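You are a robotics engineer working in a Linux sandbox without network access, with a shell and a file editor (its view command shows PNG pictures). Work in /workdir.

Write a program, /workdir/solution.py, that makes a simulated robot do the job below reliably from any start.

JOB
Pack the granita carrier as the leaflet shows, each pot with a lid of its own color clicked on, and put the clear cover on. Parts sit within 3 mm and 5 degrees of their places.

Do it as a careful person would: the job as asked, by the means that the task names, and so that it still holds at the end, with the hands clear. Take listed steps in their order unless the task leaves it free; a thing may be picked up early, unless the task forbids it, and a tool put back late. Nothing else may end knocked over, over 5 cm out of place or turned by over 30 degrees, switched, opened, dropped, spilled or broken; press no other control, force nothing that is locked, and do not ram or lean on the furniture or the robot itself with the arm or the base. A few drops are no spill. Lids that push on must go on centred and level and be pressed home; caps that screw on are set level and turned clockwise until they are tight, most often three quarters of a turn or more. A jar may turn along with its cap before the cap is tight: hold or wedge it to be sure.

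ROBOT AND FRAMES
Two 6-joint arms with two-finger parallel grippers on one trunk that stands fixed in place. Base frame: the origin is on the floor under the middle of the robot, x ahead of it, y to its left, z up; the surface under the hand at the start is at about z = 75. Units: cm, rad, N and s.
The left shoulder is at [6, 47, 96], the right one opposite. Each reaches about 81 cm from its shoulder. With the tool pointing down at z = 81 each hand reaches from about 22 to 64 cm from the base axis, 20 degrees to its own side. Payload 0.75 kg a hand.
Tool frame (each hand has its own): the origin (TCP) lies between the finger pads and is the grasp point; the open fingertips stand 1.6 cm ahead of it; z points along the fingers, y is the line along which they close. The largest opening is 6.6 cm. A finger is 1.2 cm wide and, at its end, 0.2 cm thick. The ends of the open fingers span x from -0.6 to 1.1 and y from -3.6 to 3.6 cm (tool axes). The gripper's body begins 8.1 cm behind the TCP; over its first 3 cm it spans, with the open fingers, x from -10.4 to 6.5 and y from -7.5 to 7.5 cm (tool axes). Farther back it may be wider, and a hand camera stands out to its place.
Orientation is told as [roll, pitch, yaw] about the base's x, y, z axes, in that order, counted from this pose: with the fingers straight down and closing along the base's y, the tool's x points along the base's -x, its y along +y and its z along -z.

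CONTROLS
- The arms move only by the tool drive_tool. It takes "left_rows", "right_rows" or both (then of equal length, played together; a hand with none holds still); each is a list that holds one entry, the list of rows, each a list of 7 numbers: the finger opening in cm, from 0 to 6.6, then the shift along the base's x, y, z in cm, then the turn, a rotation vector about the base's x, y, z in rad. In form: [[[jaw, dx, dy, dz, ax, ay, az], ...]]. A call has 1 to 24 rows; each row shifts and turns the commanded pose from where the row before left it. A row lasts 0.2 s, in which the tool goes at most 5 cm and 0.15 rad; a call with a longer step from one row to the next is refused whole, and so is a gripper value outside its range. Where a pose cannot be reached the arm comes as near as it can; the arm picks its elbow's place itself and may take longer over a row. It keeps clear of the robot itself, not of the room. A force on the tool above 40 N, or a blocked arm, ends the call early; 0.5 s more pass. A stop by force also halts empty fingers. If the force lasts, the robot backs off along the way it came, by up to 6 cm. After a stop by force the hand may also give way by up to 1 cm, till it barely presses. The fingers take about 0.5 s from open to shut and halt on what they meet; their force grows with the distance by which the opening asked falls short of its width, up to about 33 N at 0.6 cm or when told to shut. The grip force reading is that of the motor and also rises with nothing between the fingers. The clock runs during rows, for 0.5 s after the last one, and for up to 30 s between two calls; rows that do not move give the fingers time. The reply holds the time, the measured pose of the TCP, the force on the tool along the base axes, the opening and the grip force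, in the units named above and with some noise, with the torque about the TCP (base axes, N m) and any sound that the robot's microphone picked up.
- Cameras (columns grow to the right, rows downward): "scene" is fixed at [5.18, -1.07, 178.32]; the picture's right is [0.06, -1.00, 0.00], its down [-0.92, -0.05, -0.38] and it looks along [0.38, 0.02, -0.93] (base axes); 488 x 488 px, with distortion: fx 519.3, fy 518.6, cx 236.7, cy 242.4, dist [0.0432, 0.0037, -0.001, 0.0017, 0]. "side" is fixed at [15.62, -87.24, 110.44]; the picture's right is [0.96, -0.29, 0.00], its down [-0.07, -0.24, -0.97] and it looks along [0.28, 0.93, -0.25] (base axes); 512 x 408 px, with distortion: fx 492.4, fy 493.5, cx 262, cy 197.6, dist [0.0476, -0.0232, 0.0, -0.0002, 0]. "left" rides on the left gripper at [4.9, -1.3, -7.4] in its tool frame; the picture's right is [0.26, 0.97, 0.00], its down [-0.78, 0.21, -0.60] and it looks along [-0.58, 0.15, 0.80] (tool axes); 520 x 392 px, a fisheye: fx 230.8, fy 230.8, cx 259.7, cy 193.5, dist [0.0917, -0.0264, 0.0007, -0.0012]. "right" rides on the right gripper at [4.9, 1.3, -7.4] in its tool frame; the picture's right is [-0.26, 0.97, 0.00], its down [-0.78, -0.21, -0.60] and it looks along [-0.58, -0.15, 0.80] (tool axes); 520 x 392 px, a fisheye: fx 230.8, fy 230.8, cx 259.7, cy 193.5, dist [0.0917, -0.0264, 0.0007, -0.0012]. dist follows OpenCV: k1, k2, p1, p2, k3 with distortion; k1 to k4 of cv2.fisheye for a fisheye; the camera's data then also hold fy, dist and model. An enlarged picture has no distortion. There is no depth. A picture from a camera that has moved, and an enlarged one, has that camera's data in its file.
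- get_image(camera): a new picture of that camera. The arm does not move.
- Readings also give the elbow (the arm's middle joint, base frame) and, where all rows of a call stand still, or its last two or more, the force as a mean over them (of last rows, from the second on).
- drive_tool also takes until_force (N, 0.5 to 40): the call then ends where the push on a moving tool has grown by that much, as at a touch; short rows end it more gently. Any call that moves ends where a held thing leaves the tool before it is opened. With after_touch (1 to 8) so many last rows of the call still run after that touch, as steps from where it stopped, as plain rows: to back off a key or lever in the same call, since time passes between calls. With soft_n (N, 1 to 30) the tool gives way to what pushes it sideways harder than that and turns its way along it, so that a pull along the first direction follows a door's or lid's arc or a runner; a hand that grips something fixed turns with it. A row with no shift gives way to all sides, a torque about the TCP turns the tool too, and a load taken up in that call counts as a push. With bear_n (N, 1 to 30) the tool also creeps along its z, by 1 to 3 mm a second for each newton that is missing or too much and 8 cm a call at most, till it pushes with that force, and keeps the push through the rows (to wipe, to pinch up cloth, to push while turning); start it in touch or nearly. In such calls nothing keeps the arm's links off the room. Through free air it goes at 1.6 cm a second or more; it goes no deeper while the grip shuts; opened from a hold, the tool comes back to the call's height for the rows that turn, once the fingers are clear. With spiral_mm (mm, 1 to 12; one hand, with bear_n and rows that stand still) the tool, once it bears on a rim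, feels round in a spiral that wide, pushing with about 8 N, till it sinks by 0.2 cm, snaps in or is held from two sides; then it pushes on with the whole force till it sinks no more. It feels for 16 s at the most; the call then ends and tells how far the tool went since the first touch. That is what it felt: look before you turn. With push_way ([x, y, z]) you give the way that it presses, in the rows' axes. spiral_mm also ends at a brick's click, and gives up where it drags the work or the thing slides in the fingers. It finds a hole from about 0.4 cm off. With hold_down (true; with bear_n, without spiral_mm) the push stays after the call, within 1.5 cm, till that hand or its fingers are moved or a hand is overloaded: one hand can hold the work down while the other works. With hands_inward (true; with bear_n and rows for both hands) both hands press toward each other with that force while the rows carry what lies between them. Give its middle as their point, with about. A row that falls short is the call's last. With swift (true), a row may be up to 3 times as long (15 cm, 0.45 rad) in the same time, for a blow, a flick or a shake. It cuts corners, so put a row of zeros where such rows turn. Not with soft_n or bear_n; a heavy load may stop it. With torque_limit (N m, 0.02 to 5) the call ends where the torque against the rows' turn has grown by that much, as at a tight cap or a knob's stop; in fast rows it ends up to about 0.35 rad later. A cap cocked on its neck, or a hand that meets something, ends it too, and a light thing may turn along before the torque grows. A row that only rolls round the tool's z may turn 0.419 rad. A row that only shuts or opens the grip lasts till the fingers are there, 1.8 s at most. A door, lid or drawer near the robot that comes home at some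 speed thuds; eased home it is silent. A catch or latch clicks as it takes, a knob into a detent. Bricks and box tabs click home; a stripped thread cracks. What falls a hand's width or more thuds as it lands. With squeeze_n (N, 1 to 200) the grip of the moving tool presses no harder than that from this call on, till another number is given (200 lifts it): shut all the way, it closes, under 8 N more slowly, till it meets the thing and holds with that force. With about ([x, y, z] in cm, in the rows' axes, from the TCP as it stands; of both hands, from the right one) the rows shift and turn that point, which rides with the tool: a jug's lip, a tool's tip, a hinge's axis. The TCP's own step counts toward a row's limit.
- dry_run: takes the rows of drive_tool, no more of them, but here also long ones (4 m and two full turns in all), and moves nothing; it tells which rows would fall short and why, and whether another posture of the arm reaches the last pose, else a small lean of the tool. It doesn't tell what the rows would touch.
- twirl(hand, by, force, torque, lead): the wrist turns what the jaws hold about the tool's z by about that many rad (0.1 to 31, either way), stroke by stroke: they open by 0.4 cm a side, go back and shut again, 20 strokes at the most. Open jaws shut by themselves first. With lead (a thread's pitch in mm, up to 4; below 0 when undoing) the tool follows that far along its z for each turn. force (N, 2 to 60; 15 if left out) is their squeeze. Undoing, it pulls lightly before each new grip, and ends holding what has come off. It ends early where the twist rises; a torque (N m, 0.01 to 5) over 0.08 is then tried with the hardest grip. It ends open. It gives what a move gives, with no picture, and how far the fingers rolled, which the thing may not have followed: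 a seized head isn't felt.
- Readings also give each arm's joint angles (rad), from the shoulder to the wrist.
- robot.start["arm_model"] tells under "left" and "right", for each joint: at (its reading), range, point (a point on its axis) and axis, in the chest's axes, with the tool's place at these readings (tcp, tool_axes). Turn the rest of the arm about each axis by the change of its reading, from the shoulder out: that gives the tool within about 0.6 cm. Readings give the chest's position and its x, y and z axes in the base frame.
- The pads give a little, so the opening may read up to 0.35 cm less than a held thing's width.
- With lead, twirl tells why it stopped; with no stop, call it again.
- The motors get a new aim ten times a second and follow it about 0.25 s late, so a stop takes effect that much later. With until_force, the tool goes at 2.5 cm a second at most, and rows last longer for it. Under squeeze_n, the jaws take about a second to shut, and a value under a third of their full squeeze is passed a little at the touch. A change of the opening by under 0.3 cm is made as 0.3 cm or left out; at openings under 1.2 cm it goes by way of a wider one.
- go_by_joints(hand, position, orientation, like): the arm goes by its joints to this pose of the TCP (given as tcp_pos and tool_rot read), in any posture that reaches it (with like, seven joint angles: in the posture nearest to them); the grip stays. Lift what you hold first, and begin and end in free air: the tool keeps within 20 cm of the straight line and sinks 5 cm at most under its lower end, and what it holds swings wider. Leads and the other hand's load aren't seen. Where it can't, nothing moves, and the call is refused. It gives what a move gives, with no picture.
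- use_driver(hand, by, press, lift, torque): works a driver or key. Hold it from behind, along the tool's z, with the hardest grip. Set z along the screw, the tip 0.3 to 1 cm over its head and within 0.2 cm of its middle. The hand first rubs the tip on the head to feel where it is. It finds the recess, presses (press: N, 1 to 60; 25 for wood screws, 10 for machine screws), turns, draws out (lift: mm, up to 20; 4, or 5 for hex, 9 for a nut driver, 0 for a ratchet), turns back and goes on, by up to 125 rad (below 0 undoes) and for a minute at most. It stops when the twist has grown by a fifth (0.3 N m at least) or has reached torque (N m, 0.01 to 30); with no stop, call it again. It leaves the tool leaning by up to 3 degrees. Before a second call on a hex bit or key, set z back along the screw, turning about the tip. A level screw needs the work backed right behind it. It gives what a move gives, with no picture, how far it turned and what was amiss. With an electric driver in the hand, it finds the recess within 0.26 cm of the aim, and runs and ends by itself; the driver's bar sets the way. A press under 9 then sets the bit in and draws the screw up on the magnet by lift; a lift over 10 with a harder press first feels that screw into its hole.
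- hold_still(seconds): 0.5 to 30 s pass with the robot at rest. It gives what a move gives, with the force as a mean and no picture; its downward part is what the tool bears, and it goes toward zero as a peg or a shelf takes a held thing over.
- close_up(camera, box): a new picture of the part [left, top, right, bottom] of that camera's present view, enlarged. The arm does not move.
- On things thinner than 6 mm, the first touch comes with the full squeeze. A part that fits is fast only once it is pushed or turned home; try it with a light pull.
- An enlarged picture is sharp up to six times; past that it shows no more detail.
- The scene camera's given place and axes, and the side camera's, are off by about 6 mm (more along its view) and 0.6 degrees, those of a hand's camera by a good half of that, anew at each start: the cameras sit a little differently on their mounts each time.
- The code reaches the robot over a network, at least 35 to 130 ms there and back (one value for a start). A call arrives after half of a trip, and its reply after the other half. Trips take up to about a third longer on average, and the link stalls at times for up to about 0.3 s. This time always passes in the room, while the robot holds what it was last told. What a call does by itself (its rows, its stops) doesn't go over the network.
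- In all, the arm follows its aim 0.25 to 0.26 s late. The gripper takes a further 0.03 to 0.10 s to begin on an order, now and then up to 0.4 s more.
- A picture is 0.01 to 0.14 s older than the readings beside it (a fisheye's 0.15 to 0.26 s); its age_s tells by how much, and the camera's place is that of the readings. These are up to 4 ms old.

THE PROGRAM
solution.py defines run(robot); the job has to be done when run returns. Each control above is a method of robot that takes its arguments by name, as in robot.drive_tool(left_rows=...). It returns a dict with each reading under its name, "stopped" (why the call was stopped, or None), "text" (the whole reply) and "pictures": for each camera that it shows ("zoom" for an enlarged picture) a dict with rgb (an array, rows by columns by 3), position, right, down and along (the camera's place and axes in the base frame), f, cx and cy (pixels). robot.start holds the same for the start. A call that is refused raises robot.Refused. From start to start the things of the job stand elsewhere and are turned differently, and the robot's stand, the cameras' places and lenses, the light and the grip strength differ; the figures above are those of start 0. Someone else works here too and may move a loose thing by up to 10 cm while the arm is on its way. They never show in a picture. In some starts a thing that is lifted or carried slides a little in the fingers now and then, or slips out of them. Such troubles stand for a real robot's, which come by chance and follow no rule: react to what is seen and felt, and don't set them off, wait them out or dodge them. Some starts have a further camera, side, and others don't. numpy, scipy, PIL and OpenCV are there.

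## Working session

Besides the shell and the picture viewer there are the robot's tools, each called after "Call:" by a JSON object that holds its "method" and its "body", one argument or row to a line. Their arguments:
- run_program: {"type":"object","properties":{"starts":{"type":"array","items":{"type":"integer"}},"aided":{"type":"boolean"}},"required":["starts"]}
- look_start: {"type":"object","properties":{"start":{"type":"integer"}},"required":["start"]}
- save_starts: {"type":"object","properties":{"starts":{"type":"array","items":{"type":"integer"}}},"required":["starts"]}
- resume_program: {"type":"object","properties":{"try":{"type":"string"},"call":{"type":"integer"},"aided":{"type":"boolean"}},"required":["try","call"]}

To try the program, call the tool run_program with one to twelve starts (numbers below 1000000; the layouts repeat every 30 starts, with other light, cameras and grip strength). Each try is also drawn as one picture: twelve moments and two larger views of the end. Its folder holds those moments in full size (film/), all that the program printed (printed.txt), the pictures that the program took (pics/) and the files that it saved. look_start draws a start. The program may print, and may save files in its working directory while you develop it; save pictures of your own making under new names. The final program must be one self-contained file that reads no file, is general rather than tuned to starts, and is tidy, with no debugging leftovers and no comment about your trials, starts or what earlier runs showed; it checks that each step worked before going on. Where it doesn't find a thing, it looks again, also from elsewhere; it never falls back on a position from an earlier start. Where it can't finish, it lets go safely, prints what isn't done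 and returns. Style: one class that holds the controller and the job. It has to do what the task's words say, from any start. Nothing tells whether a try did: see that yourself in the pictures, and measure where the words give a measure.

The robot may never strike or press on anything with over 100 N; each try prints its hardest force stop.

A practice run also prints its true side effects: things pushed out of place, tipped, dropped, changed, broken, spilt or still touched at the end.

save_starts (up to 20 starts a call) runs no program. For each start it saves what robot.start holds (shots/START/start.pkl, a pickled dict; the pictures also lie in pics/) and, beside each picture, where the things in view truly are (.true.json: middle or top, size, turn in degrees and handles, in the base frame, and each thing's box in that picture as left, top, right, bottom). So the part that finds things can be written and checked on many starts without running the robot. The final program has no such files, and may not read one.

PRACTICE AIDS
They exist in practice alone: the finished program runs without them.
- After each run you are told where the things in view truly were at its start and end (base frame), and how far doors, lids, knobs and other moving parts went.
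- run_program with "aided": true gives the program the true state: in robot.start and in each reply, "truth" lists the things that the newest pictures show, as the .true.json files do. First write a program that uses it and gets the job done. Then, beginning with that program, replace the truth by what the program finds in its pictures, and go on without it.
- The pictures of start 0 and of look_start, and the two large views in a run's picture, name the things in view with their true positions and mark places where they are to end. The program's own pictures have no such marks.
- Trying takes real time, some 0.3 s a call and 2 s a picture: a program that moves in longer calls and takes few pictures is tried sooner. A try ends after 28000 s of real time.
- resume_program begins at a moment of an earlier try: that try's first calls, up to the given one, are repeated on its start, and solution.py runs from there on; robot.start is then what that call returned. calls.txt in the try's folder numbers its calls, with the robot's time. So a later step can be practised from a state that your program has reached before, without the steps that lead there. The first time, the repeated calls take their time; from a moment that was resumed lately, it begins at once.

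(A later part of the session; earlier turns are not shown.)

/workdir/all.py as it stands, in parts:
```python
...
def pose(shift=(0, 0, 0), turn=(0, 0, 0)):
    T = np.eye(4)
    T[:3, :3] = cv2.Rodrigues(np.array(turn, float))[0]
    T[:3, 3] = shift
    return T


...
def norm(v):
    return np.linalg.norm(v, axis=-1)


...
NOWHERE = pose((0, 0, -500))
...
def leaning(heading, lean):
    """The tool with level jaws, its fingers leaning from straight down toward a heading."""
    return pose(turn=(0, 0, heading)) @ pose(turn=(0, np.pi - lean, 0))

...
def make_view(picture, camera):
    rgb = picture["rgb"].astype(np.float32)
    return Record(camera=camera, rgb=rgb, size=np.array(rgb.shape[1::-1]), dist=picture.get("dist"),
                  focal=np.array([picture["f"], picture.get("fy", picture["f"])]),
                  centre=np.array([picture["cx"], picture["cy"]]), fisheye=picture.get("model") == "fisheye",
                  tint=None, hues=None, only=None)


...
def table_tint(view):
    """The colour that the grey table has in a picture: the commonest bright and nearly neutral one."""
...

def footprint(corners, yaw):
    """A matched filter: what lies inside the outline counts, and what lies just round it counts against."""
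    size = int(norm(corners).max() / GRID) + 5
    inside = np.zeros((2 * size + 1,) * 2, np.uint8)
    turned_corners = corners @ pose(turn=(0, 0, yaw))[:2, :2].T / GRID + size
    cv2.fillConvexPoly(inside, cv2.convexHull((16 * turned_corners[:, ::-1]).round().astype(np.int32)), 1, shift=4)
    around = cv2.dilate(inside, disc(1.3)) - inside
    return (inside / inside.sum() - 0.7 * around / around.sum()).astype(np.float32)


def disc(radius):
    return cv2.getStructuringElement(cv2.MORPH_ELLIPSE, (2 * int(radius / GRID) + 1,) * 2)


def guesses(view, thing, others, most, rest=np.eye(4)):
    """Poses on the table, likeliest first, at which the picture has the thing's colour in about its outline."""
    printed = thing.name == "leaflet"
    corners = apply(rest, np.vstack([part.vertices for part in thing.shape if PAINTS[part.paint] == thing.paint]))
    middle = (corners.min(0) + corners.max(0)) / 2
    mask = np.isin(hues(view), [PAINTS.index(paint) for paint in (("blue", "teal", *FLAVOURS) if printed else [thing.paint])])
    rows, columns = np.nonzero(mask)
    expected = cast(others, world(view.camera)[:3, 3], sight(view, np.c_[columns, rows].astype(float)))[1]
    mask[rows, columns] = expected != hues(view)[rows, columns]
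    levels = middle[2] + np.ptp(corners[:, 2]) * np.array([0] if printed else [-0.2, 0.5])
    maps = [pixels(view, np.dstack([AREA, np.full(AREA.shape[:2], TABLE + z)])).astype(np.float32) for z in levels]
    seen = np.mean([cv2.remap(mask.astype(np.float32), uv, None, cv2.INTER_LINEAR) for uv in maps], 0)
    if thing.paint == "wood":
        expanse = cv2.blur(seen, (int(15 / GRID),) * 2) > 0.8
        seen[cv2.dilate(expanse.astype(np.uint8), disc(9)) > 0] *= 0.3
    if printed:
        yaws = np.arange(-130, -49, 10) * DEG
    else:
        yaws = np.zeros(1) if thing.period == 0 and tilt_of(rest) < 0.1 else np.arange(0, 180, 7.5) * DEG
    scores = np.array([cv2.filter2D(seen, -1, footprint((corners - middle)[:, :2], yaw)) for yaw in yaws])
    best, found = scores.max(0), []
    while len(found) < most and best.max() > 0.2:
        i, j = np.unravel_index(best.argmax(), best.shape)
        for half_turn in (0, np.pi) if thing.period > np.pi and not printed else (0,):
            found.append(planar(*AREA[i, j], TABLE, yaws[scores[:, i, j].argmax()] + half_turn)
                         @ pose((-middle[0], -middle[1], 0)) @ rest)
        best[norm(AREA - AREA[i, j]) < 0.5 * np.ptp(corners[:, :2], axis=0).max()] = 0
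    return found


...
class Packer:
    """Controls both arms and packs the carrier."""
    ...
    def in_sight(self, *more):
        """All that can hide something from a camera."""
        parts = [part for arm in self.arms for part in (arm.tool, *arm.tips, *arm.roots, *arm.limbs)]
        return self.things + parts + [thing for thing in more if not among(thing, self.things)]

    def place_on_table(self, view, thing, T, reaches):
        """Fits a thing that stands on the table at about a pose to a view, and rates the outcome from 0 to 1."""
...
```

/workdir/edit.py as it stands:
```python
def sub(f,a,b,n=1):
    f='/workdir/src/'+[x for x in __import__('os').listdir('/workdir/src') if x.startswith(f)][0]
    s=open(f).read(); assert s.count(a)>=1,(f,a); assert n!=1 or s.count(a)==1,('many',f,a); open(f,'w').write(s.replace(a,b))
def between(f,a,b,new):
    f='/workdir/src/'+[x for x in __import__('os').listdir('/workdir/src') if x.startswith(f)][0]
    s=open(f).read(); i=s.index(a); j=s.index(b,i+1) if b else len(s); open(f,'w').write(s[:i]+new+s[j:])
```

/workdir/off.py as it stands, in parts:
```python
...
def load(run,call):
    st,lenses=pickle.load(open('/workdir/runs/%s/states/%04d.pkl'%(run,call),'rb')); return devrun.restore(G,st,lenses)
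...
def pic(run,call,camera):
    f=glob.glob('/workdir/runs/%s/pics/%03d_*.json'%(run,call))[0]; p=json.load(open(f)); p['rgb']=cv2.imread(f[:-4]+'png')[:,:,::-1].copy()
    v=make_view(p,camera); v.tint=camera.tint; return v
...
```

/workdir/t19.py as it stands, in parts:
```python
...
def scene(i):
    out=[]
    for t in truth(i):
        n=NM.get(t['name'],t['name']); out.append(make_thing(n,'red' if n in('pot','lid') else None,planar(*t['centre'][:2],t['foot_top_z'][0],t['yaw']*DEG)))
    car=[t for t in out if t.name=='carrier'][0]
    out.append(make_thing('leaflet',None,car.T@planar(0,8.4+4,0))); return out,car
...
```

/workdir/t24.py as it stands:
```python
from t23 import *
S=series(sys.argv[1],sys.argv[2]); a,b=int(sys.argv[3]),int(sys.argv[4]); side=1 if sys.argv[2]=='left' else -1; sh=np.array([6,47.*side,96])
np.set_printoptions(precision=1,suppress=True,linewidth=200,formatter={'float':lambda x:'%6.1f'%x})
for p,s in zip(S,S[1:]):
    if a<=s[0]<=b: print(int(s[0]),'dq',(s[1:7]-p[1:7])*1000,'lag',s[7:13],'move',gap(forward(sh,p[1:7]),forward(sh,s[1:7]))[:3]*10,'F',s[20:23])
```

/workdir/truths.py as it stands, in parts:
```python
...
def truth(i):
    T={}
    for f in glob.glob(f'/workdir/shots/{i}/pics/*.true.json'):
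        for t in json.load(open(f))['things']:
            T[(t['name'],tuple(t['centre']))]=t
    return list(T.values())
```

```bash
cd /workdir && cat devrun.py off.py edit.py stub.py res.sh lg.py; cat src/b_shapes.py
```

```text
"""development harness: loads the sources, records every call"""
import os
os.environ['OMP_NUM_THREADS']=os.environ['OPENBLAS_NUM_THREADS']='1'
import glob,pickle,time,traceback,cv2,numpy as np
def load():
    src=''.join(open(f).read() for f in sorted(glob.glob('/workdir/src/*.py')))
    open('program.py','w').write(src); G={'__name__':'program'}; exec(compile(src,'program.py','exec'),G); return G
class Tap:
    def __init__(s,robot,log=None): s._r=robot; s.start=robot.start; s.Refused=robot.Refused; s.calls=[]; s.last=robot.start; s.log=log; s.truth={}
    def __getattr__(s,n):
        f=getattr(s._r,n)
        def call(**k):
            r=f(**k); s.calls.append((n,k,{a:b for a,b in r.items() if a!='pictures'}))
            if 'time' in r: s.last=r
            if 'truth' in r and r.get('pictures'): s.truth=r['truth']
            if s.log:
                if r.get('stopped'): s.log('   STOP',r['stopped'])
                for line in r['text'].split('\n'):
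                    if any(w in line.lower() for w in('sound','heard','click','thud')): s.log('   SOUND',line[:150])
            return r
        return call
class Dbg:
    """logs, and draws every fit"""
    def __init__(s,G):
        s.G=G; s.out=open('log.txt','w',buffering=1); s.n=0; s.tap=None; os.makedirs('dbg',exist_ok=True); np.set_printoptions(precision=2,suppress=True,linewidth=200)
    def log(s,*a): print('%4d'%(len(s.tap.calls) if s.tap else 0),*['%.2f'%x if isinstance(x,float) else x for x in a],file=s.out)
    def draw(s,view,things,targets,tag,scale=1):
        G=s.G; im=np.clip(view.rgb,0,255).astype(np.uint8)[:,:,::-1].copy()
        if scale!=1: im=cv2.resize(im,None,fx=scale,fy=scale,interpolation=cv2.INTER_CUBIC)
        for t in targets:
            e=G['trace'](view,t,view.only or things,3) if G['among'](t,view.only or things) else None
            if e:
                uv=G['pixels'](view,G['apply'](G['world'](t),e.points)); ok=((abs(G['misfit'](e,[])[0])<e.near)&(e.score>0)).any(1)
                for u,o in zip(uv,ok): cv2.circle(im,tuple(np.round(((u+.5)*scale-.5)*4).astype(int)),3,(0,255,0) if o else (255,0,255),-1,cv2.LINE_AA,2)
        s.n+=1; cv2.putText(im,'%d %s'%(s.n,tag),(3,14),0,.5,(0,0,255),1,cv2.LINE_AA); cv2.imwrite('dbg/%03d.jpg'%s.n,im); return s.n
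def state(P):
    import copy
    drop=('view','lens','robot')
    objs={}
    def enc(x):
        if type(x).__name__=='SimpleNamespace':
            if id(x) not in objs:
                objs[id(x)]=None; objs[id(x)]={k:enc(v) for k,v in vars(x).items() if k not in('view','lens','shape','hull','points')}
            return ('@',id(x))
        if isinstance(x,list): return [enc(v) for v in x]
        if isinstance(x,tuple): return tuple(enc(v) for v in x)
        return x
    root={k:enc(v) for k,v in vars(P).items() if k!='robot' and not callable(v)}
    return root,objs
def restore(G,st,start):
    root,objs=st; R={k:G['Record']() for k in objs}
    def dec(x):
        if isinstance(x,tuple) and len(x)==2 and isinstance(x[0],str) and x[0]=='@': return R[x[1]]
        if isinstance(x,list): return [dec(v) for v in x]
        if isinstance(x,tuple): return tuple(dec(v) for v in x)
        return x
    for k,o in objs.items(): vars(R[k]).update({a:dec(b) for a,b in o.items()})
    P=G['Packer'].__new__(G['Packer']); vars(P).update({a:dec(b) for a,b in root.items()})
    for t in P.things: vars(t).update(G['kind'](t.name,t.colour))
    for arm in P.arms:
        arm.tool.shape=G['hand_body']()
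        for s,a,b,c in zip((-1,1),arm.tips,arm.roots,arm.limbs): a.shape,b.shape,c.shape=G['finger_tip'](s),G['finger_root'](s),G['limb'](30.)
    for cam in [P.scene]+[a.camera for a in P.arms]: cam.lens=G['make_view'](start[cam.name],cam)
    return P
def instrument(G,P,D,robot,base=0):
    U=np.array([10,10,10,57.3,57.3,57.3]); P.note=lambda *a:D.log(*[x*U if getattr(x,'shape',0)==(6,) else x for x in a])
    ob,pack=P.observe,P.advance; os.makedirs('states',exist_ok=True)
    def observe(arm,views,targets,free,*a,**k):
        before=[n.T.copy() for n,_ in free]; T0=arm.reckoned; r=ob(arm,views,targets,free,*a,**k)
        ns=[D.draw(v,P.in_sight(),targets,G['label'](targets[0])) for v in views] if targets[0] is not P.carrier or len(targets)>1 else []
        D.log('  obs',ns,'share',r.share,'n',r.found.astype(int),'fix',G['gap'](T0,arm.tool.T)*U,*[x for (n,_),b in zip(free,before) for x in(getattr(n,'name','?')[:5],G['twist'](G['inverse'](b)@n.T)*U)],'w',arm.width); return r
    P.show=lambda views,targets:D.log('  show',[D.draw(v,P.in_sight(),targets,G['label'](targets[0])) for v in views])
    def pack_(*a):
        n=base+len(D.tap.calls); pickle.dump((state(P),P._lenses),open('states/%04d.pkl'%n,'wb')); D.log('PACK step',P.done,'call',n,'t %.0f'%(time.time()-D.t0)); return pack(*a)
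    P.observe,P.advance=observe,pack_
def main(robot,resume=None,body=None):
    G=load(); D=Dbg(G); D.t0=time.time(); D.tap=tap=Tap(robot,D.log)
    if resume:
        st,lenses=pickle.load(open(resume,'rb')); P=restore(G,st,lenses); P.robot=tap; P.doubted=[]; P.take_readings(robot.start) if 'left_tcp_pos' in robot.start else [setattr(a,'reckoned',np.linalg.inv(a.fix)@a.tool.T) for a in P.arms]
    else:
        P=G['Packer'](tap); lenses={k:{a:(b if a!='rgb' else np.zeros(b.shape,np.uint8)[:,:,:1]) for a,b in p.items()} for k,p in robot.start['pictures'].items()}
    P.__class__._lenses=lenses
    instrument(G,P,D,tap,int(resume[-8:-4]) if resume else 0)
    try: body(G,P,D) if body else P.run()
    except Exception: D.log(traceback.format_exc()[-1500:]); print('EXC',traceback.format_exc()[-200:])
    D.log('END t %.0f'%(time.time()-D.t0)); pickle.dump(tap.calls,open('calls.pkl','wb'))
"""offline: load a saved state"""
import os,sys,glob,pickle,time
import devrun, numpy as np
src=''.join(open(f).read() for f in sorted(glob.glob('/workdir/src/*.py'))); G={'__name__':'program'}; exec(compile(src,'all.py','exec'),G); open('/workdir/all.py','w').write(src); globals().update({k:v for k,v in G.items() if k[0]!='_'})
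np.set_printoptions(precision=2,suppress=True,linewidth=200)
def load(run,call):
    st,lenses=pickle.load(open('/workdir/runs/%s/states/%04d.pkl'%(run,call),'rb')); return devrun.restore(G,st,lenses)
import json
def pic(run,call,camera):
    f=glob.glob('/workdir/runs/%s/pics/%03d_*.json'%(run,call))[0]; p=json.load(open(f)); p['rgb']=cv2.imread(f[:-4]+'png')[:,:,::-1].copy()
    v=make_view(p,camera); v.tint=camera.tint; return v
class Drawer(devrun.Dbg):
    def __init__(s): s.G=G; s.n=0; os.makedirs('dbg',exist_ok=True)
def sheet(ims,cols):
    h=max(i.shape[0] for i in ims); w=max(i.shape[1] for i in ims); W=np.zeros(((len(ims)+cols-1)//cols*h,cols*w,3),np.uint8)
    for k,i in enumerate(ims): W[k//cols*h:k//cols*h+i.shape[0],k%cols*w:k%cols*w+i.shape[1]]=i
    cv2.imwrite('/workdir/pics/m.png',W)
def drawn(view,things,targets,scale=1):
    D=Drawer(); return cv2.imread('dbg/%03d.jpg'%D.draw(view,things,targets,'',scale))
def sub(f,a,b,n=1):
    f='/workdir/src/'+[x for x in __import__('os').listdir('/workdir/src') if x.startswith(f)][0]
    s=open(f).read(); assert s.count(a)>=1,(f,a); assert n!=1 or s.count(a)==1,('many',f,a); open(f,'w').write(s.replace(a,b))
def between(f,a,b,new):
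    f='/workdir/src/'+[x for x in __import__('os').listdir('/workdir/src') if x.startswith(f)][0]
    s=open(f).read(); i=s.index(a); j=s.index(b,i+1) if b else len(s); open(f,'w').write(s[:i]+new+s[j:])
import sys; sys.path.insert(0,'/workdir')
import devrun
def run(robot): devrun.main(robot)
cat > /workdir/solution.py <<EE
import sys; sys.path.insert(0,'/workdir')
import devrun
def run(robot): devrun.main(robot,resume='/workdir/runs/$1/states/$(printf %04d $2).pkl')
EE
import sys,re
pat=sys.argv[2] if len(sys.argv)>2 else None
for l in open('/workdir/runs/'+sys.argv[1]+'/log.txt'):
    if l.startswith('  File') or re.match(r'^    \S|^     +[~^]',l) and not re.match(r'^ +\d+ ',l): continue
    l=re.sub(r' +',' ',l).replace('[ ','[').replace(' ]',']').replace('stopped in row ','r').replace('; the commanded pose is now the measured one','').replace('it sank and bears again, or is held from two sides','sank/held').replace('tool went since the first touch','')
    if pat is None or re.search(pat,l): print(l.rstrip()[:230])

# ----------------------------------------------------------------------------
# Shapes: every thing is a list of coloured convex solids
# ----------------------------------------------------------------------------

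PAINT = dict(table=(185, 185, 185), white=(225, 225, 222), grey=(150, 155, 165), black=(50, 50, 52),
             blue=(52, 78, 122), teal=(62, 165, 175), wood=(170, 130, 86),
             red=(185, 52, 57), green=(97, 160, 68), yellow=(215, 170, 42))
PAINTS = list(PAINT)
FIRST_HUE = PAINTS.index("blue")
FLAVOURS = ("red", "green", "yellow")
LOG_PAINT, LOG_SHADE = (np.log(light * np.array(list(PAINT.values())) + 12) for light in (1.0, 0.25))


def solid(paint, corners, pitch=0.35):
    """A convex solid with its face planes and with points spaced along its edges."""
    hull = ConvexHull(np.array(corners, float))
    points, tangents, faces = [], [], []
    for face, (triangle, others) in enumerate(zip(hull.simplices, hull.neighbors)):
        for k, other in enumerate(others):
            normals = hull.equations[[face, other], :3]
            if other > face and normals[0] @ normals[1] < 0.99995:
                a, b = hull.points[np.delete(triangle, k)]
                count = max(1, round(norm(b - a) / pitch))
                points += list(a + np.outer((np.arange(count) + 0.5) / count, b - a))
                tangents += [(b - a) / norm(b - a)] * count
                faces += [normals] * count
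    vertices = hull.points[hull.vertices]
    low, high = vertices.min(0), vertices.max(0)
    distinct = np.unique(hull.equations.round(4) + 0.0, axis=0, return_index=True)[1]
    return Record(paint=PAINTS.index(paint), planes=hull.equations[distinct], vertices=vertices,
                  low=low, high=high, middle=(low + high) / 2, radius=norm(vertices - (low + high) / 2).max(),
                  points=np.array(points), tangents=np.array(tangents), faces=np.array(faces))


def block(paint, xs, ys, zs, bevel=(0, 0, 0)):
    """A box whose upper edges across x and y and whose upright edges may be bevelled."""
    (x0, x1), (y0, y1), (z0, z1), (bx, by, bz) = sorted(xs), sorted(ys), zs, bevel
    corners = []
    for z, dx, dy in ((z0, 0, 0), (z1 - max(bx, by), 0, 0), (z1, bx, by)):
        for (x, sx), (y, sy) in itertools.product(((x0 + dx, 1), (x1 - dx, -1)), ((y0 + dy, 1), (y1 - dy, -1))):
            corners += [(x + sx * bz * a, y + sy * bz * b, z) for a, b in ((0, 1), (0.3, 0.3), (1, 0))]
    return solid(paint, np.unique(np.round(corners, 4), axis=0))


def turned(paint, *rings):
    """A round solid from (radius, height) rings."""
    angles = np.arange(32) * np.pi / 16
    return solid(paint, [(1.003 * r * np.cos(a), 1.003 * r * np.sin(a), z) for r, z in rings for a in angles], 0.45)


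def rounded(paint, xs, ys, zs, radius):
    """A box with all edges rounded."""
    ways = np.array([w for w in itertools.product((0, 1), repeat=3) if any(w)], float)
    ways *= 1.03 / norm(ways)[:, None] * np.where(ways.sum(1) == 1, 1 / 1.03, 1)[:, None]
    middle, half = np.mean([xs, ys, zs], 1), np.ptp([xs, ys, zs], axis=1) / 2
    return solid(paint, [middle + np.multiply(signs, half - radius + radius * way)
                         for signs in itertools.product((-1, 1), repeat=3) for way in ways])


def bounds(solids):
    return np.min([part.low for part in solids], 0), np.max([part.high for part in solids], 0)


def pierces(middle, radius, rays):
    return np.flatnonzero(middle @ middle - np.maximum(rays @ middle, 0) ** 2 < radius ** 2)


def cast(things, origin, rays):
    """Depth, paint and owner of what each ray from the origin meets first."""
    depth = np.full(len(rays), np.inf)
    paint = np.zeros(len(rays), int)
    owner = np.full(len(rays), -1)
    for index, thing in enumerate(things):
        back = inverse(world(thing))
        start, ways = apply(back, origin), rays @ back[:3, :3].T
        low, high = bounds(thing.shape)
        close = pierces((low + high) / 2 - start, norm(high - low) / 2, ways)
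        for part in thing.shape if len(close) else ():
            near = close[pierces(part.middle - start, part.radius, ways[close])]
            if not len(near):
                continue
            rate = part.planes[:, :3] @ ways[near].T
            rate[rate == 0] = 1e-12
            cross = -(part.planes[:, :3] @ start + part.planes[:, 3])[:, None] / rate
            enter = np.where(rate < 0, cross, -np.inf).max(0)
            hit = (enter > 0) & (enter < np.where(rate > 0, cross, np.inf).min(0)) & (enter < depth[near])
            depth[near[hit]], paint[near[hit]], owner[near[hit]] = enter[hit], part.paint, index
    return depth, paint, owner


def clearance(poses, points, things, cap=2.0):
    """For each pose of a cloud of points: how far it keeps from the things, up to cap."""
    poses = np.reshape(poses, (-1, 4, 4))
    cloud = (points @ poses[:, :3, :3].transpose(0, 2, 1) + poses[:, None, :3, 3]).reshape(-1, 3)
    room = np.full(len(cloud), cap)
    for thing in things:
        T, (low, high) = world(thing), bounds(thing.hull)
        corners = apply(T, list(itertools.product(*zip(low, high))))
        near = np.flatnonzero(cloud[:, 2] < corners[:, 2].max() + cap)
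        near = near[((cloud[near] > corners.min(0) - cap) & (cloud[near] < corners.max(0) + cap)).all(1)]
        local = apply(inverse(T), cloud[near])
        for part in thing.hull if len(near) else ():
            beyond = norm(np.maximum(np.maximum(part.low - local, local - part.high), 0))
            inner = beyond < cap
            depth = (local[inner] @ part.planes[:, :3].T + part.planes[:, 3]).max(1, initial=-np.inf)
            depth = np.where(beyond[inner] > 0, np.maximum(depth, beyond[inner]), depth)
            room[near[inner]] = np.minimum(room[near[inner]], depth)
    return room.reshape(len(poses), -1).min(1)


def skin(solids, pitch):
    """Points about a pitch apart on the edges and faces of solids."""
    points = []
    for part in solids:
        for a, b, c in part.vertices[ConvexHull(part.vertices).simplices]:
            count = int(max(norm(a - b), norm(b - c), norm(c - a)) / pitch * 2) + 1
            points += [(i * a + j * b + (count - i - j) * c) / count
                       for i in range(count + 1) for j in range(count + 1 - i)]
    points = np.vstack([part.vertices for part in solids] + [part.points for part in solids] + [points])
    kept = np.unique(np.floor(points / pitch), axis=0, return_index=True)[1]
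    return points[kept]
```

```bash
cd /workdir && cp -r src src_v4 && python3 - <<'E'
from edit import *
between('e_','def footprint','def disc','''def footprint(corners, yaw, hollow):
    """A matched filter: what lies inside the outline counts, and what lies just round it counts against."""
    size = int(norm(corners).max() / GRID) + 5
    inside = np.zeros((2 * size + 1,) * 2, np.uint8)
    turned_corners = corners @ pose(turn=(0, 0, yaw))[:2, :2].T / GRID + size
    cv2.fillConvexPoly(inside, cv2.convexHull((16 * turned_corners[:, ::-1]).round().astype(np.int32)), 1, shift=4)
    around = cv2.dilate(inside, disc(1.3)) - inside
    if hollow:
        inside -= cv2.erode(inside, disc(1.6))
    return (inside / inside.sum() - 0.7 * around / around.sum()).astype(np.float32)


''')
sub('e_','''    scores = np.array([cv2.filter2D(seen, -1, footprint((corners - middle)[:, :2], yaw)) for yaw in yaws])
''','''    filters = [footprint((corners - middle)[:, :2], yaw, thing.name == "carrier") for yaw in yaws]
    scores = np.array([cv2.filter2D(seen, -1, kernel) for kernel in filters])
''')
E
ls runs/028_start9/pics | head -30; ls runs/028_start2/pics | grep scene | tail -20; cat truths.py | head -30; ls shots/0 shots/0/pics; ls runs | tail -20
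```

```text
000_left.json
000_left.png
000_right.json
000_right.png
000_scene.json
000_scene.png
000_side.json
000_side.png
004_zoom.json
004_zoom.png
006_zoom.json
006_zoom.png
010_zoom.json
010_zoom.png
012_zoom.json
012_zoom.png
013_scene.json
013_scene.png
014_zoom.json
014_zoom.png
015_zoom.json
015_zoom.png
016_zoom.json
016_zoom.png
017_zoom.json
017_zoom.png
019_zoom.json
019_zoom.png
020_zoom.json
020_zoom.png
838_scene.json
838_scene.png
840_scene.json
840_scene.png
849_scene.json
849_scene.png
851_scene.json
851_scene.png
860_scene.json
860_scene.png
862_scene.json
862_scene.png
871_scene.json
871_scene.png
873_scene.json
873_scene.png
882_scene.json
882_scene.png
884_scene.json
884_scene.png
import json,glob,numpy as np
def truth(i):
    T={}
    for f in glob.glob(f'/workdir/shots/{i}/pics/*.true.json'):
        for t in json.load(open(f))['things']:
            T[(t['name'],tuple(t['centre']))]=t
    return list(T.values())
shots/0:
pics
start.pkl
world.pkl

shots/0/pics:
000_left.json
000_left.png
000_left.true.json
000_right.json
000_right.png
000_right.true.json
000_scene.json
000_scene.png
000_scene.true.json
000_side.json
000_side.png
000_side.true.json
026_start5
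027_start0
027_start1
027_start2
027_start3
027_start4
027_start6
028_start0
028_start1
028_start10
028_start11
028_start12
028_start13
028_start16
028_start2
028_start5
028_start7
028_start8
028_start9
029_start2
```

```bash
cd /workdir && cat > t30.py <<'E'
from off import *
import truths
class R: pass
def packer(start):
    r=R(); r.start=start; return Packer(r)
out=[]
for i in range(30):
    st=pickle.load(open(f'shots/{i}/start.pkl','rb')); P=packer(st)
    v=make_view(st['pictures']['scene'],P.scene); v.tint=P.scene.tint=table_tint(v)
    tr=[t for t in truths.truth(i) if 'carrier' in t['name'] and 'cover' not in t['name']][0]
    gs=guesses(v,P.carrier,P.in_sight(),3)
    d=[norm(T[:2,3]-tr['centre'][:2]) for T in gs]
    k=int(np.argmin(d)); 
    rs=[P.place_on_table(v,P.carrier,T,(6,3)) for T in gs]; P.carrier.T=NOWHERE
    b=max(rs,key=lambda r:r.rating)
    out.append('%d: k%d d%.1f r%.2f e%.1f'%(i,k//2,d[k],b.rating,norm(b.T[:2,3]-tr['centre'][:2])))
print(' | '.join(out))
for run,call,state in (('028_start9',13,0),('028_start2',838,None),('028_start2',884,None)):
    ss=sorted(int(f[-8:-4]) for f in glob.glob(f'runs/{run}/states/*.pkl')); P=load(run,max(s for s in ss if s<=call))
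    for a in P.arms: a.tool.T=pose((24,50*a.side,108))@leaning(0,0); a.limbs[0].T=a.limbs[1].T=NOWHERE
    T0=P.carrier.T; P.carrier.T=NOWHERE
    v=pic(run,call,P.scene); v.tint=table_tint(v)
    gs=guesses(v,P.carrier,P.in_sight(),3)
    print(run,call,T0[:2,3],[(T[:2,3].round(1).tolist(),round(P.place_on_table(v,P.carrier,T,(6,3)).rating,2)) for T in gs])
E
python3 t30.py
```

```text
0: k0 d5.3 r0.20 e5.3 | 1: k0 d1.1 r0.47 e0.7 | 2: k0 d0.7 r0.90 e0.7 | 3: k0 d0.8 r0.68 e1.0 | 4: k0 d0.1 r0.88 e0.3 | 5: k0 d1.0 r0.89 e1.2 | 6: k0 d0.9 r0.91 e0.9 | 7: k0 d0.8 r0.78 e0.8 | 8: k0 d2.3 r0.70 e2.4 | 9: k0 d1.1 r0.86 e0.9 | 10: k0 d0.6 r0.85 e0.7 | 11: k0 d3.4 r0.70 e3.1 | 12: k0 d0.4 r0.85 e0.4 | 13: k0 d2.4 r0.45 e2.2 | 14: k0 d0.6 r0.77 e0.3 | 15: k0 d1.6 r0.82 e1.5 | 16: k0 d1.6 r0.92 e1.2 | 17: k0 d2.2 r0.82 e2.0 | 18: k0 d1.1 r0.71 e0.8 | 19: k0 d1.4 r0.83 e1.3 | 20: k0 d0.4 r0.51 e0.9 | 21: k0 d1.5 r0.45 e1.1 | 22: k0 d1.9 r0.77 e2.0 | 23: k0 d0.6 r0.83 e0.9 | 24: k0 d1.8 r0.83 e1.6 | 25: k0 d2.6 r0.52 e2.4 | 26: k0 d0.4 r0.89 e0.5 | 27: k0 d1.8 r0.71 e1.4 | 28: k0 d1.1 r0.82 e1.2 | 29: k0 d1.3 r0.88 e1.2
028_start9 13 [0. 0.] [([54.8, -15.6], np.float64(0.37)), ([54.8, -15.6], np.float64(0.86))]
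028_start2 838 [56.02 -8.33] [([52.4, -3.2], np.float64(0.31)), ([52.4, -3.2], np.float64(0.58)), ([38.0, -7.6], np.float64(0.02)), ([38.0, -7.6], np.float64(0.01))]
028_start2 884 [56.02 -8.33] [([52.4, -3.2], np.float64(0.3)), ([52.4, -3.2], np.float64(0.58)), ([38.0, -7.6], np.float64(0.02)), ([38.0, -7.6], np.float64(0.01))]
```

```bash
cd /workdir && for r in 028_start0 028_start1 028_start5 028_start7 028_start8 028_start10 028_start11 028_start12 028_start13 028_start16; do echo $r; python3 lg.py $r | awk '/leg cover/{f=1} f' | grep -E "obs|RESULT|down|FAILED" | sed -E 's/fix \[[^]]*\]//; s/ w [0-9.]+//' | cut -c1-150 | tail -n +3 | head -6; done
```

```text
028_start0
1002 obs [137] share [1. 0.8] n [48 71]  cover [-2.66 0.13 0.33 -0.25 1.09 0.39] carri [1.14 0.17 0. -0. -0. -0.06]
1005 obs [138, 139] share [0.99 0.72] n [104 284]  cover [0.68 0.15 -0.48 0.32 -0.19 -0.07] carri [-1.14 -0.12 -0. 0. -0. 0.06]
1022 down [0.73 1.37 0.4 0.13 -0.09 0.33] [10.8 7.3 6.6]
1026 obs [] share [0.65] n [260]  carri [0.44 0.03 0. 0. -0. -0.04]
1026 RESULT [-0.79 -0.06 -0.61 -0.51 -0.56 -0.43] [112. -0.6 112. -0.7 112. -0.5 7. 6.2]
028_start1
 857 obs [118] share [0.96 0.8] n [47 81]  cover [-2.18 0.18 1.83 -0.03 0.56 0.19] carri [0.4 -0.19 -0. -0. -0. -0.13]
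 860 obs [119, 120] share [0.98 0.74] n [91 272]  cover [0.39 0.23 -0.19 0.19 -0.13 0.04] carri [-0.47 0.23 -0. 0. -0. 0.14]
 872 down [-0.21 0.79 0.14 0.2 0.21 0.46] [-6.1 -5.9 6.]
 876 obs [] share [0.79] n [283]  carri [0.12 0.06 -0. -0. -0. 0.01]
 876 RESULT [-0.2 -0.31 -0.6 -0.34 -0.4 -0.35] [95.6 -0.6 94.6 -0.7 94.6 -0.3 95.4 0.1]
028_start5
 975 obs [136] share [0.94 0.74] n [47 70]  cover [-0.41 0.32 1.69 0.25 0.09 0.1] carri [0.84 0.08 -0. 0. 0. -0.03]
 978 obs [137, 138] share [0.89 0.84] n [77 341]  cover [-0.49 0.2 0.27 0.14 0.33 0.01] carri [-0.88 -0.06 -0. -0. -0. 0.05]
 994 down [0.76 1.4 0.18 0.75 -0.51 0.02] [8.2 3.7 12.8]
 998 obs [] share [0.85] n [327]  carri [-0.09 0.08 -0. -0. -0. 0.02]
 998 RESULT [0.16 -0.32 -0.62 -0.08 -0.57 -0.49] [43.5 -1. 43.7 -1.4 44.5 -0.6 30.8 2.9]
028_start7
 908 obs [129] share [0.91 0.74] n [43 82]  cover [-1.03 -0.03 0.37 -0. 0.87 -0.36] carri [0.7 -0.18 -0. -0. -0. -0.05]
 911 obs [130, 131] share [0.88 0.69] n [60 192]  cover [0.11 0.28 -0.01 0.24 0.04 0.03] carri [-0.51 0.25 -0. 0. -0. 0.04]
 926 down [1.97 1.33 0.08 1.2 -1.55 0.34] [11.9 6.2 6.2]
 930 obs [] share [0.7] n [198]  carri [0.03 -0.1 -0. 0. 0. -0.03]
 930 RESULT [0.51 -0.67 0.16 0.03 -0.11 0.21] [64.1 -0.2 63.3 -0.4 66.1 0.2 65.1 0.4]
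028_start8
 846 obs [120] share [0.87 0.66] n [27 21]  cover [-1.69 0.06 0.22 -0.09 -0.01 -0.18] carri [0.79 0.2 -0. -0. -0. -0.15]
 849 obs [121, 122] share [0.86 0.39] n [61 122]  cover [2.17 0.12 0.19 0.44 -1. -0.32] carri [1.33 -3.75 -0. 0. 0. -1.44]
 860 down [-0.07 0.99 7.22 1.07 -1.36 1.04] [1.5 2.9 2.7]
 864 obs [123, 124] share [0.78 0.56] n [46 194]  cover [1.48 -0.09 1.14 -0.37 -1.36 0.36] carri [-2.37 3.45 0. 0. 0. 1.66]
 882 down [0.49 1.06 0.12 1.04 -0.01 0.51] [2.9 3.3 5.8]
 886 obs [] share [0.49] n [171]  carri [-5.34 0.02 0. 0. -0. -0.29]
028_start10
 902 obs [128] share [0.98 0.78] n [54 77]  cover [-0.55 -0.02 0.8 0.06 0.08 -0.29] carri [0.32 -0. -0. 0. -0. -0.05]
 905 obs [129, 130] share [0.86 0.76] n [50 281]  cover [0.41 -0.12 -0.21 -0.02 -0.11 0.] carri [-0.32 0.03 0. 0. -0. 0.03]
 921 down [1.11 1.03 -0.66 0.47 -0.31 0.02] [10.5 6.6 11.2]
 925 obs [] share [0.75] n [328]  carri [-0.11 -0.01 0. 0. 0. 0.01]
 925 RESULT [-0.15 -0.07 -0.7 -0.25 -0.17 -0.09] [54. -0.7 52. -0.4 54. -0.3 21. 4.]
028_start11
 933 obs [132] share [0.96 0.81] n [45 79]  cover [-2.39 0.16 0.96 0.18 0.87 -0.36] carri [0.82 0.42 0. 0. -0. 0.01]
 936 obs [133, 134] share [1. 0.77] n [98 284]  cover [0.61 0.1 -0.32 0.17 -0.21 0.07] carri [-0.82 -0.37 0. 0. 0. -0.01]
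 956 down [1.24 1.38 -0.11 1.08 -1.1 -0.78] [16. 10.6 5.2]
 960 obs [] share [0.81] n [296]  carri [-0.02 -0.02 0. 0. 0. -0.01]
 960 RESULT [0.44 -0.59 -0.55 -0.24 -0.52 -0.65] [100.2 -0.6 100.1 -0.6 100.2 -0.4 93.7 0.2]
028_start12
 915 obs [127] share [0.94 0.64] n [34 16]  cover [-1.67 0.33 -0.51 0.41 0.48 -0.57] carri [0.95 -0.03 0. -0. -0. -0.18]
 918 obs [128, 129] share [0.93 0.67] n [85 189]  cover [0.41 0.36 0.14 0.33 0.03 0.13] carri [-0.92 0.13 -0. -0. -0. 0.21]
 930 down [-0.12 0.68 -0.73 0.04 0.42 -0.53] [-21.9 -9.6 2.2]
 934 obs [] share [0.62] n [184]  carri [0.08 -0.08 -0. 0. 0. 0.]
 934 RESULT [-0.89 -0.99 -2.15 -1.15 0.07 -0.61] [116.5 -2.1 118.4 -2.1 45.1 1.7 33. 13.7]
028_start13
 813 obs [118] share [0.96 0.79] n [50 92]  cover [-0.77 -0.27 1.73 -0.25 0.13 -0.06] carri [0.12 0.47 -0. 0. -0. -0.09]
 816 obs [119, 120] share [0.99 0.74] n [90 259]  cover [0.23 0.17 -0.05 0.16 -0.12 0.03] carri [-0.09 -0.44 -0. 0. 0. 0.12]
 831 down [1.05 1.56 0.7 1.42 -1.03 -0.38] [16.6 10.8 5.3]
 835 obs [] share [0.81] n [290]  carri [-0.04 -0.08 0. 0. 0. -0.01]
 835 RESULT [0.41 -0.66 -0.77 -0.29 -0.28 -0.93] [79. -0.8 71.4 -0.3 72.1 1. 78.1 0.1]
028_start16
1002 obs [135] share [0.97 0.78] n [38 21]  cover [-0.57 -0.12 -0.62 0.1 0.28 -0.85] carri [0.89 0.78 -0. -0. -0. -0.34]
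1005 obs [136, 137] share [0.86 0.77] n [74 309]  cover [-0.22 0.03 -0.13 -0.01 0.09 0.03] carri [-0.92 -0.76 -0. -0. -0. 0.37]
1024 down [0.44 0.5 -1.04 0.6 -0.22 -0.02] [5.4 0.9 2.8]
1028 obs [] share [0.73] n [317]  carri [-0.14 -0.18 0. 0. -0. 0.02]
1028 RESULT [-0.32 -1.61 -1.54 -0.92 0.03 0.26] [117.5 -1.5 115.6 -1.5 38.1 3.2 28.3 13.4]
```

```bash
cd /workdir && python3 lg.py 028_start2 | tail -22 | cut -c1-200; cat runs/028_start2/printed.txt | tail -5; python3 lg.py 028_start8 "FAILED" | head -3;  python3 lg.py 028_start11 "FAILED|seek" | tail -n +18
```

```text
 797 seek carrier 0.30 [0. 0.] 0.00
 799 seek carrier 0.30 [0. 0.] 0.00
 801 seek carrier 0.30 [0. 0.] 0.00
 804 seek carrier 0.30 [0. 0.] 0.00
 804 FAILED the carrier and the leaflet are not both to be found
 808 seek carrier 0.30 [0. 0.] 0.00
 810 seek carrier 0.30 [0. 0.] 0.00
 812 seek carrier 0.30 [0. 0.] 0.00
 815 seek carrier 0.30 [0. 0.] 0.00
 815 FAILED the carrier and the leaflet are not both to be found
 819 seek carrier 0.30 [0. 0.] 0.00
 821 seek carrier 0.30 [0. 0.] 0.00
 823 seek carrier 0.30 [0. 0.] 0.00
 826 seek carrier 0.30 [0. 0.] 0.00
 826 FAILED the carrier and the leaflet are not both to be found
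 830 seek carrier 0.30 [0. 0.] 0.00
 832 seek carrier 0.30 [0. 0.] 0.00
 834 seek carrier 0.30 [0. 0.] 0.00
 837 seek carrier 0.30 [0. 0.] 0.00
 837 FAILED the carrier and the leaflet are not both to be found
 841 obs [117] share [0.83] n [34] fix [0. -0. 0. 0. 0. -0.] pot [2.43 0.1 -1.07 0.67 -3.77 0.] w 4.53
 845 END t 1483
The left hand could not be cleared: the green pot did not go into place.
Gave up: the carrier and the leaflet are not both to be found. Not packed: green pot, red pot, red pot, yellow pot, yellow pot, green pot, green lid, red lid, red lid, yellow lid, yellow lid, green lid, cover.
 893 FAILED the rack seems to have been moved
 908 FAILED the carrier and the leaflet are not both to be found
 921 FAILED the carrier and the leaflet are not both to be found
 31 seek green lid 0.53 [34.05 37.92] 0.00
 32 seek yellow lid 0.51 [45.87 39.02] 0.00
 549 FAILED the rack seems to have been moved
 559 FAILED the red lid is not where it was
 565 seek red lid 0.96 [32.39 30.27] 0.00
 759 FAILED the yellow lid or its place is not where it should be
```

```bash
cd /workdir && python3 t24.py 028_start2 left 836 846 2>&1 | cut -c1-200 | tail -14; python3 lg.py 028_start11 | awk '$1>=735 && $1<=790' | cut -c1-210
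```

```text
839 dq [-1176.3 1165.1 -837.6   26.4 -319.4 -148.0] lag [   1.6   -8.4   -0.3   -3.1   -5.3    1.3] move [  28.7 -505.9 -184.1] F [   0.9   -1.9    4.4]
840 dq [  -0.0    2.3    1.0    0.0   -1.3   -0.0] lag [   1.6  -10.7   -1.3   -3.1   -4.0    1.4] move [  -0.2    0.3   -1.5] F [   1.9   -2.6    2.7]
842 dq [   6.5   44.3  -68.1  -14.2   57.9   10.1] lag [   5.2   11.6  -19.5   -0.3    9.7   -1.7] move [   3.8   -3.7   -5.6] F [  -8.5   11.8    9.4]
843 dq [  -0.4   -2.5    6.3    1.8  -10.8   -3.3] lag [   6.8    4.5   -0.4   -2.7    4.8    3.3] move [   0.3   -0.3   -0.1] F [   4.8   -9.1   11.6]
844 dq [   0.0   -1.9    3.7   -0.1   -4.8    0.1] lag [   1.0    3.8    2.9   -1.0    5.0   -3.4] move [  -0.0    0.0    0.1] F [   6.6  -10.4   11.9]
845 dq [   0.4   -2.3    4.9   -1.5   -6.7    1.4] lag [   0.2    3.5    4.9    0.6    7.4   -5.1] move [   0.0   -0.0    0.0] F [   6.3  -10.1   11.6]
 741 SOUND heard: snap
 742 press [1.49 -1.33 -2.77] [11.7 -9.4 21.3] True
 745 centred [-0.48 -0.13 1.81]
 747 PACK step 5 call 747 t 1275
 747 leg yellow lid left 30.00 5.69 [47.63 -0.73 80.85]
 749 obs [109] share [0.94] n [34] fix [0.11 -0.01 0.27 -0.09 -0.05 -0.] lid [-1.83 0.22 0. 0. 0. 0.] w 6.60
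 751 obs [110] share [0.97] n [38] fix [0.01 0.02 -0.2 -0.1 0.01 -0.01] lid [-0.09 -0.25 -0. 0. -0. 0.] w 6.60
 756 gripped [0.05 -0.1 -0.05] 5.27
 759 obs [111] share [0.91 0.32 0.85] n [31 45 22] fix [0.13 -0.68 -0.09 -0.6 -0.1 -0.3] lid [-0.28 -0.4 -0.14 -0.51 0.08 -0.] carri [-2.67 -0.77 0. -0. 0. 2.17] pot [0.86 -0.49 -0. 0. 0. 0.] w 5.27
 759 FAILED the yellow lid or its place is not where it should be
 763 PACK step 5 call 763 t 1294
 763 leg yellow lid left 30.08 8.73 [47.51 -0.7 80.85]
 766 obs [112] share [0.82 0.77 1.] n [28 108 28] fix [0.08 0.61 0.66 -0.04 0.57 0.28] lid [0.11 0.08 -0.08 -0.15 0.32 -0.] carri [2.47 -0.19 -0. 0. 0. -2.1] pot [-0.51 1.12 -0. -0. -0. 0.] w 5.27
 769 obs [113, 114] share [0.92 0.88 0.93] n [36 320 27] fix [1.1 -0.14 -0.4 -0.15 0.37 -0.07] lid [0.02 -0.05 0.01 0.3 0.06 0.] carri [0.09 0.85 0. 0. 0. -0.08] pot [-0.13 0.14 0. -0. -0. 0.] w 5.27
 771 aligned [-0.19 -0.37 10.96 0.02 -0.1 0.07]
 776 down [0.38 0.35 0.49 0.23 0.1 0.14] [8.9 -9.5 2.7]
 784 SOUND heard: snap
 785 press [1.84 -1.77 -1.67] [10. -11. 20.7] True
 789 centred [0.27 0.45 -1.23]
```

```bash
cd /workdir && for r in runs/027_start{3,4,6} runs/028_start{0,1,5,7,8,10,11,12,13,16}; do python3 lg.py $(basename $r) REVIEW | sed -E 's/^ *[0-9]+ REVIEW \[([^]]*)\].*/\1/' | awk '{m=9; for(i=2;i<=NF;i++) if($i<m) m=$i; printf "%s/%s  ",$1,m} END{print ""}'; done
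```

```text
0.93/0.95  0.93/0.91  0.93/0.93  0.93/0.98  0.88/0.69  0.9/0.86  0.9/0.86  0.9/0.89  0.76/1.  
0.99/1.  0.96/0.9  0.93/0.93  0.93/1.  0.86/0.66  0.86/0.86  0.88/0.79  0.78/1.  
0.98/0.97  0.98/0.89  0.99/0.85  0.99/1.  0.91/0.36  0.86/0.82  0.85/0.8  0.65/1.  
0.98/0.97  0.99/0.73  0.97/0.92  0.97/0.98  0.82/0.86  0.84/0.91  0.83/0.91  0.57/1.  
0.98/0.97  0.96/0.91  0.97/0.94  0.95/1.  0.9/0.71  0.88/0.83  0.89/0.76  0.9/0.78  0.8/1.  
0.94/0.99  0.94/0.95  0.95/0.95  0.95/0.98  0.9/0.61  0.92/0.65  0.81/0.91  
0.94/0.97  0.93/0.91  0.97/0.94  0.95/0.95  0.9/0.82  0.92/0.87  0.92/0.87  0.79/1.  
0.98/0.92  0.94/0.8  0.86/1.  0.85/0.91  0.81/0.46  0.81/0.83  0.81/0.83  0.83/0.8  
0.93/0.95  0.92/0.97  0.97/0.94  0.97/0.98  0.91/0.56  0.9/0.8  0.91/0.65  0.72/1.  
0.98/0.96  0.97/0.83  0.94/0.92  0.94/0.98  0.88/0.62  0.9/0.67  0.89/0.65  0.72/1.  
0.99/0.91  0.98/0.81  0.92/0.97  0.92/0.94  0.81/0.65  0.87/0.82  0.86/0.9  0.7/1.  
0.94/0.98  0.93/0.91  0.96/1.  0.91/0.96  0.85/0.68  0.88/0.91  0.86/0.88  0.73/1.  
0.98/0.97  0.95/0.95  0.93/0.92  0.91/0.98  0.87/0.62  0.86/0.78  0.86/0.82  0.86/0.82  0.74/0.96  
```

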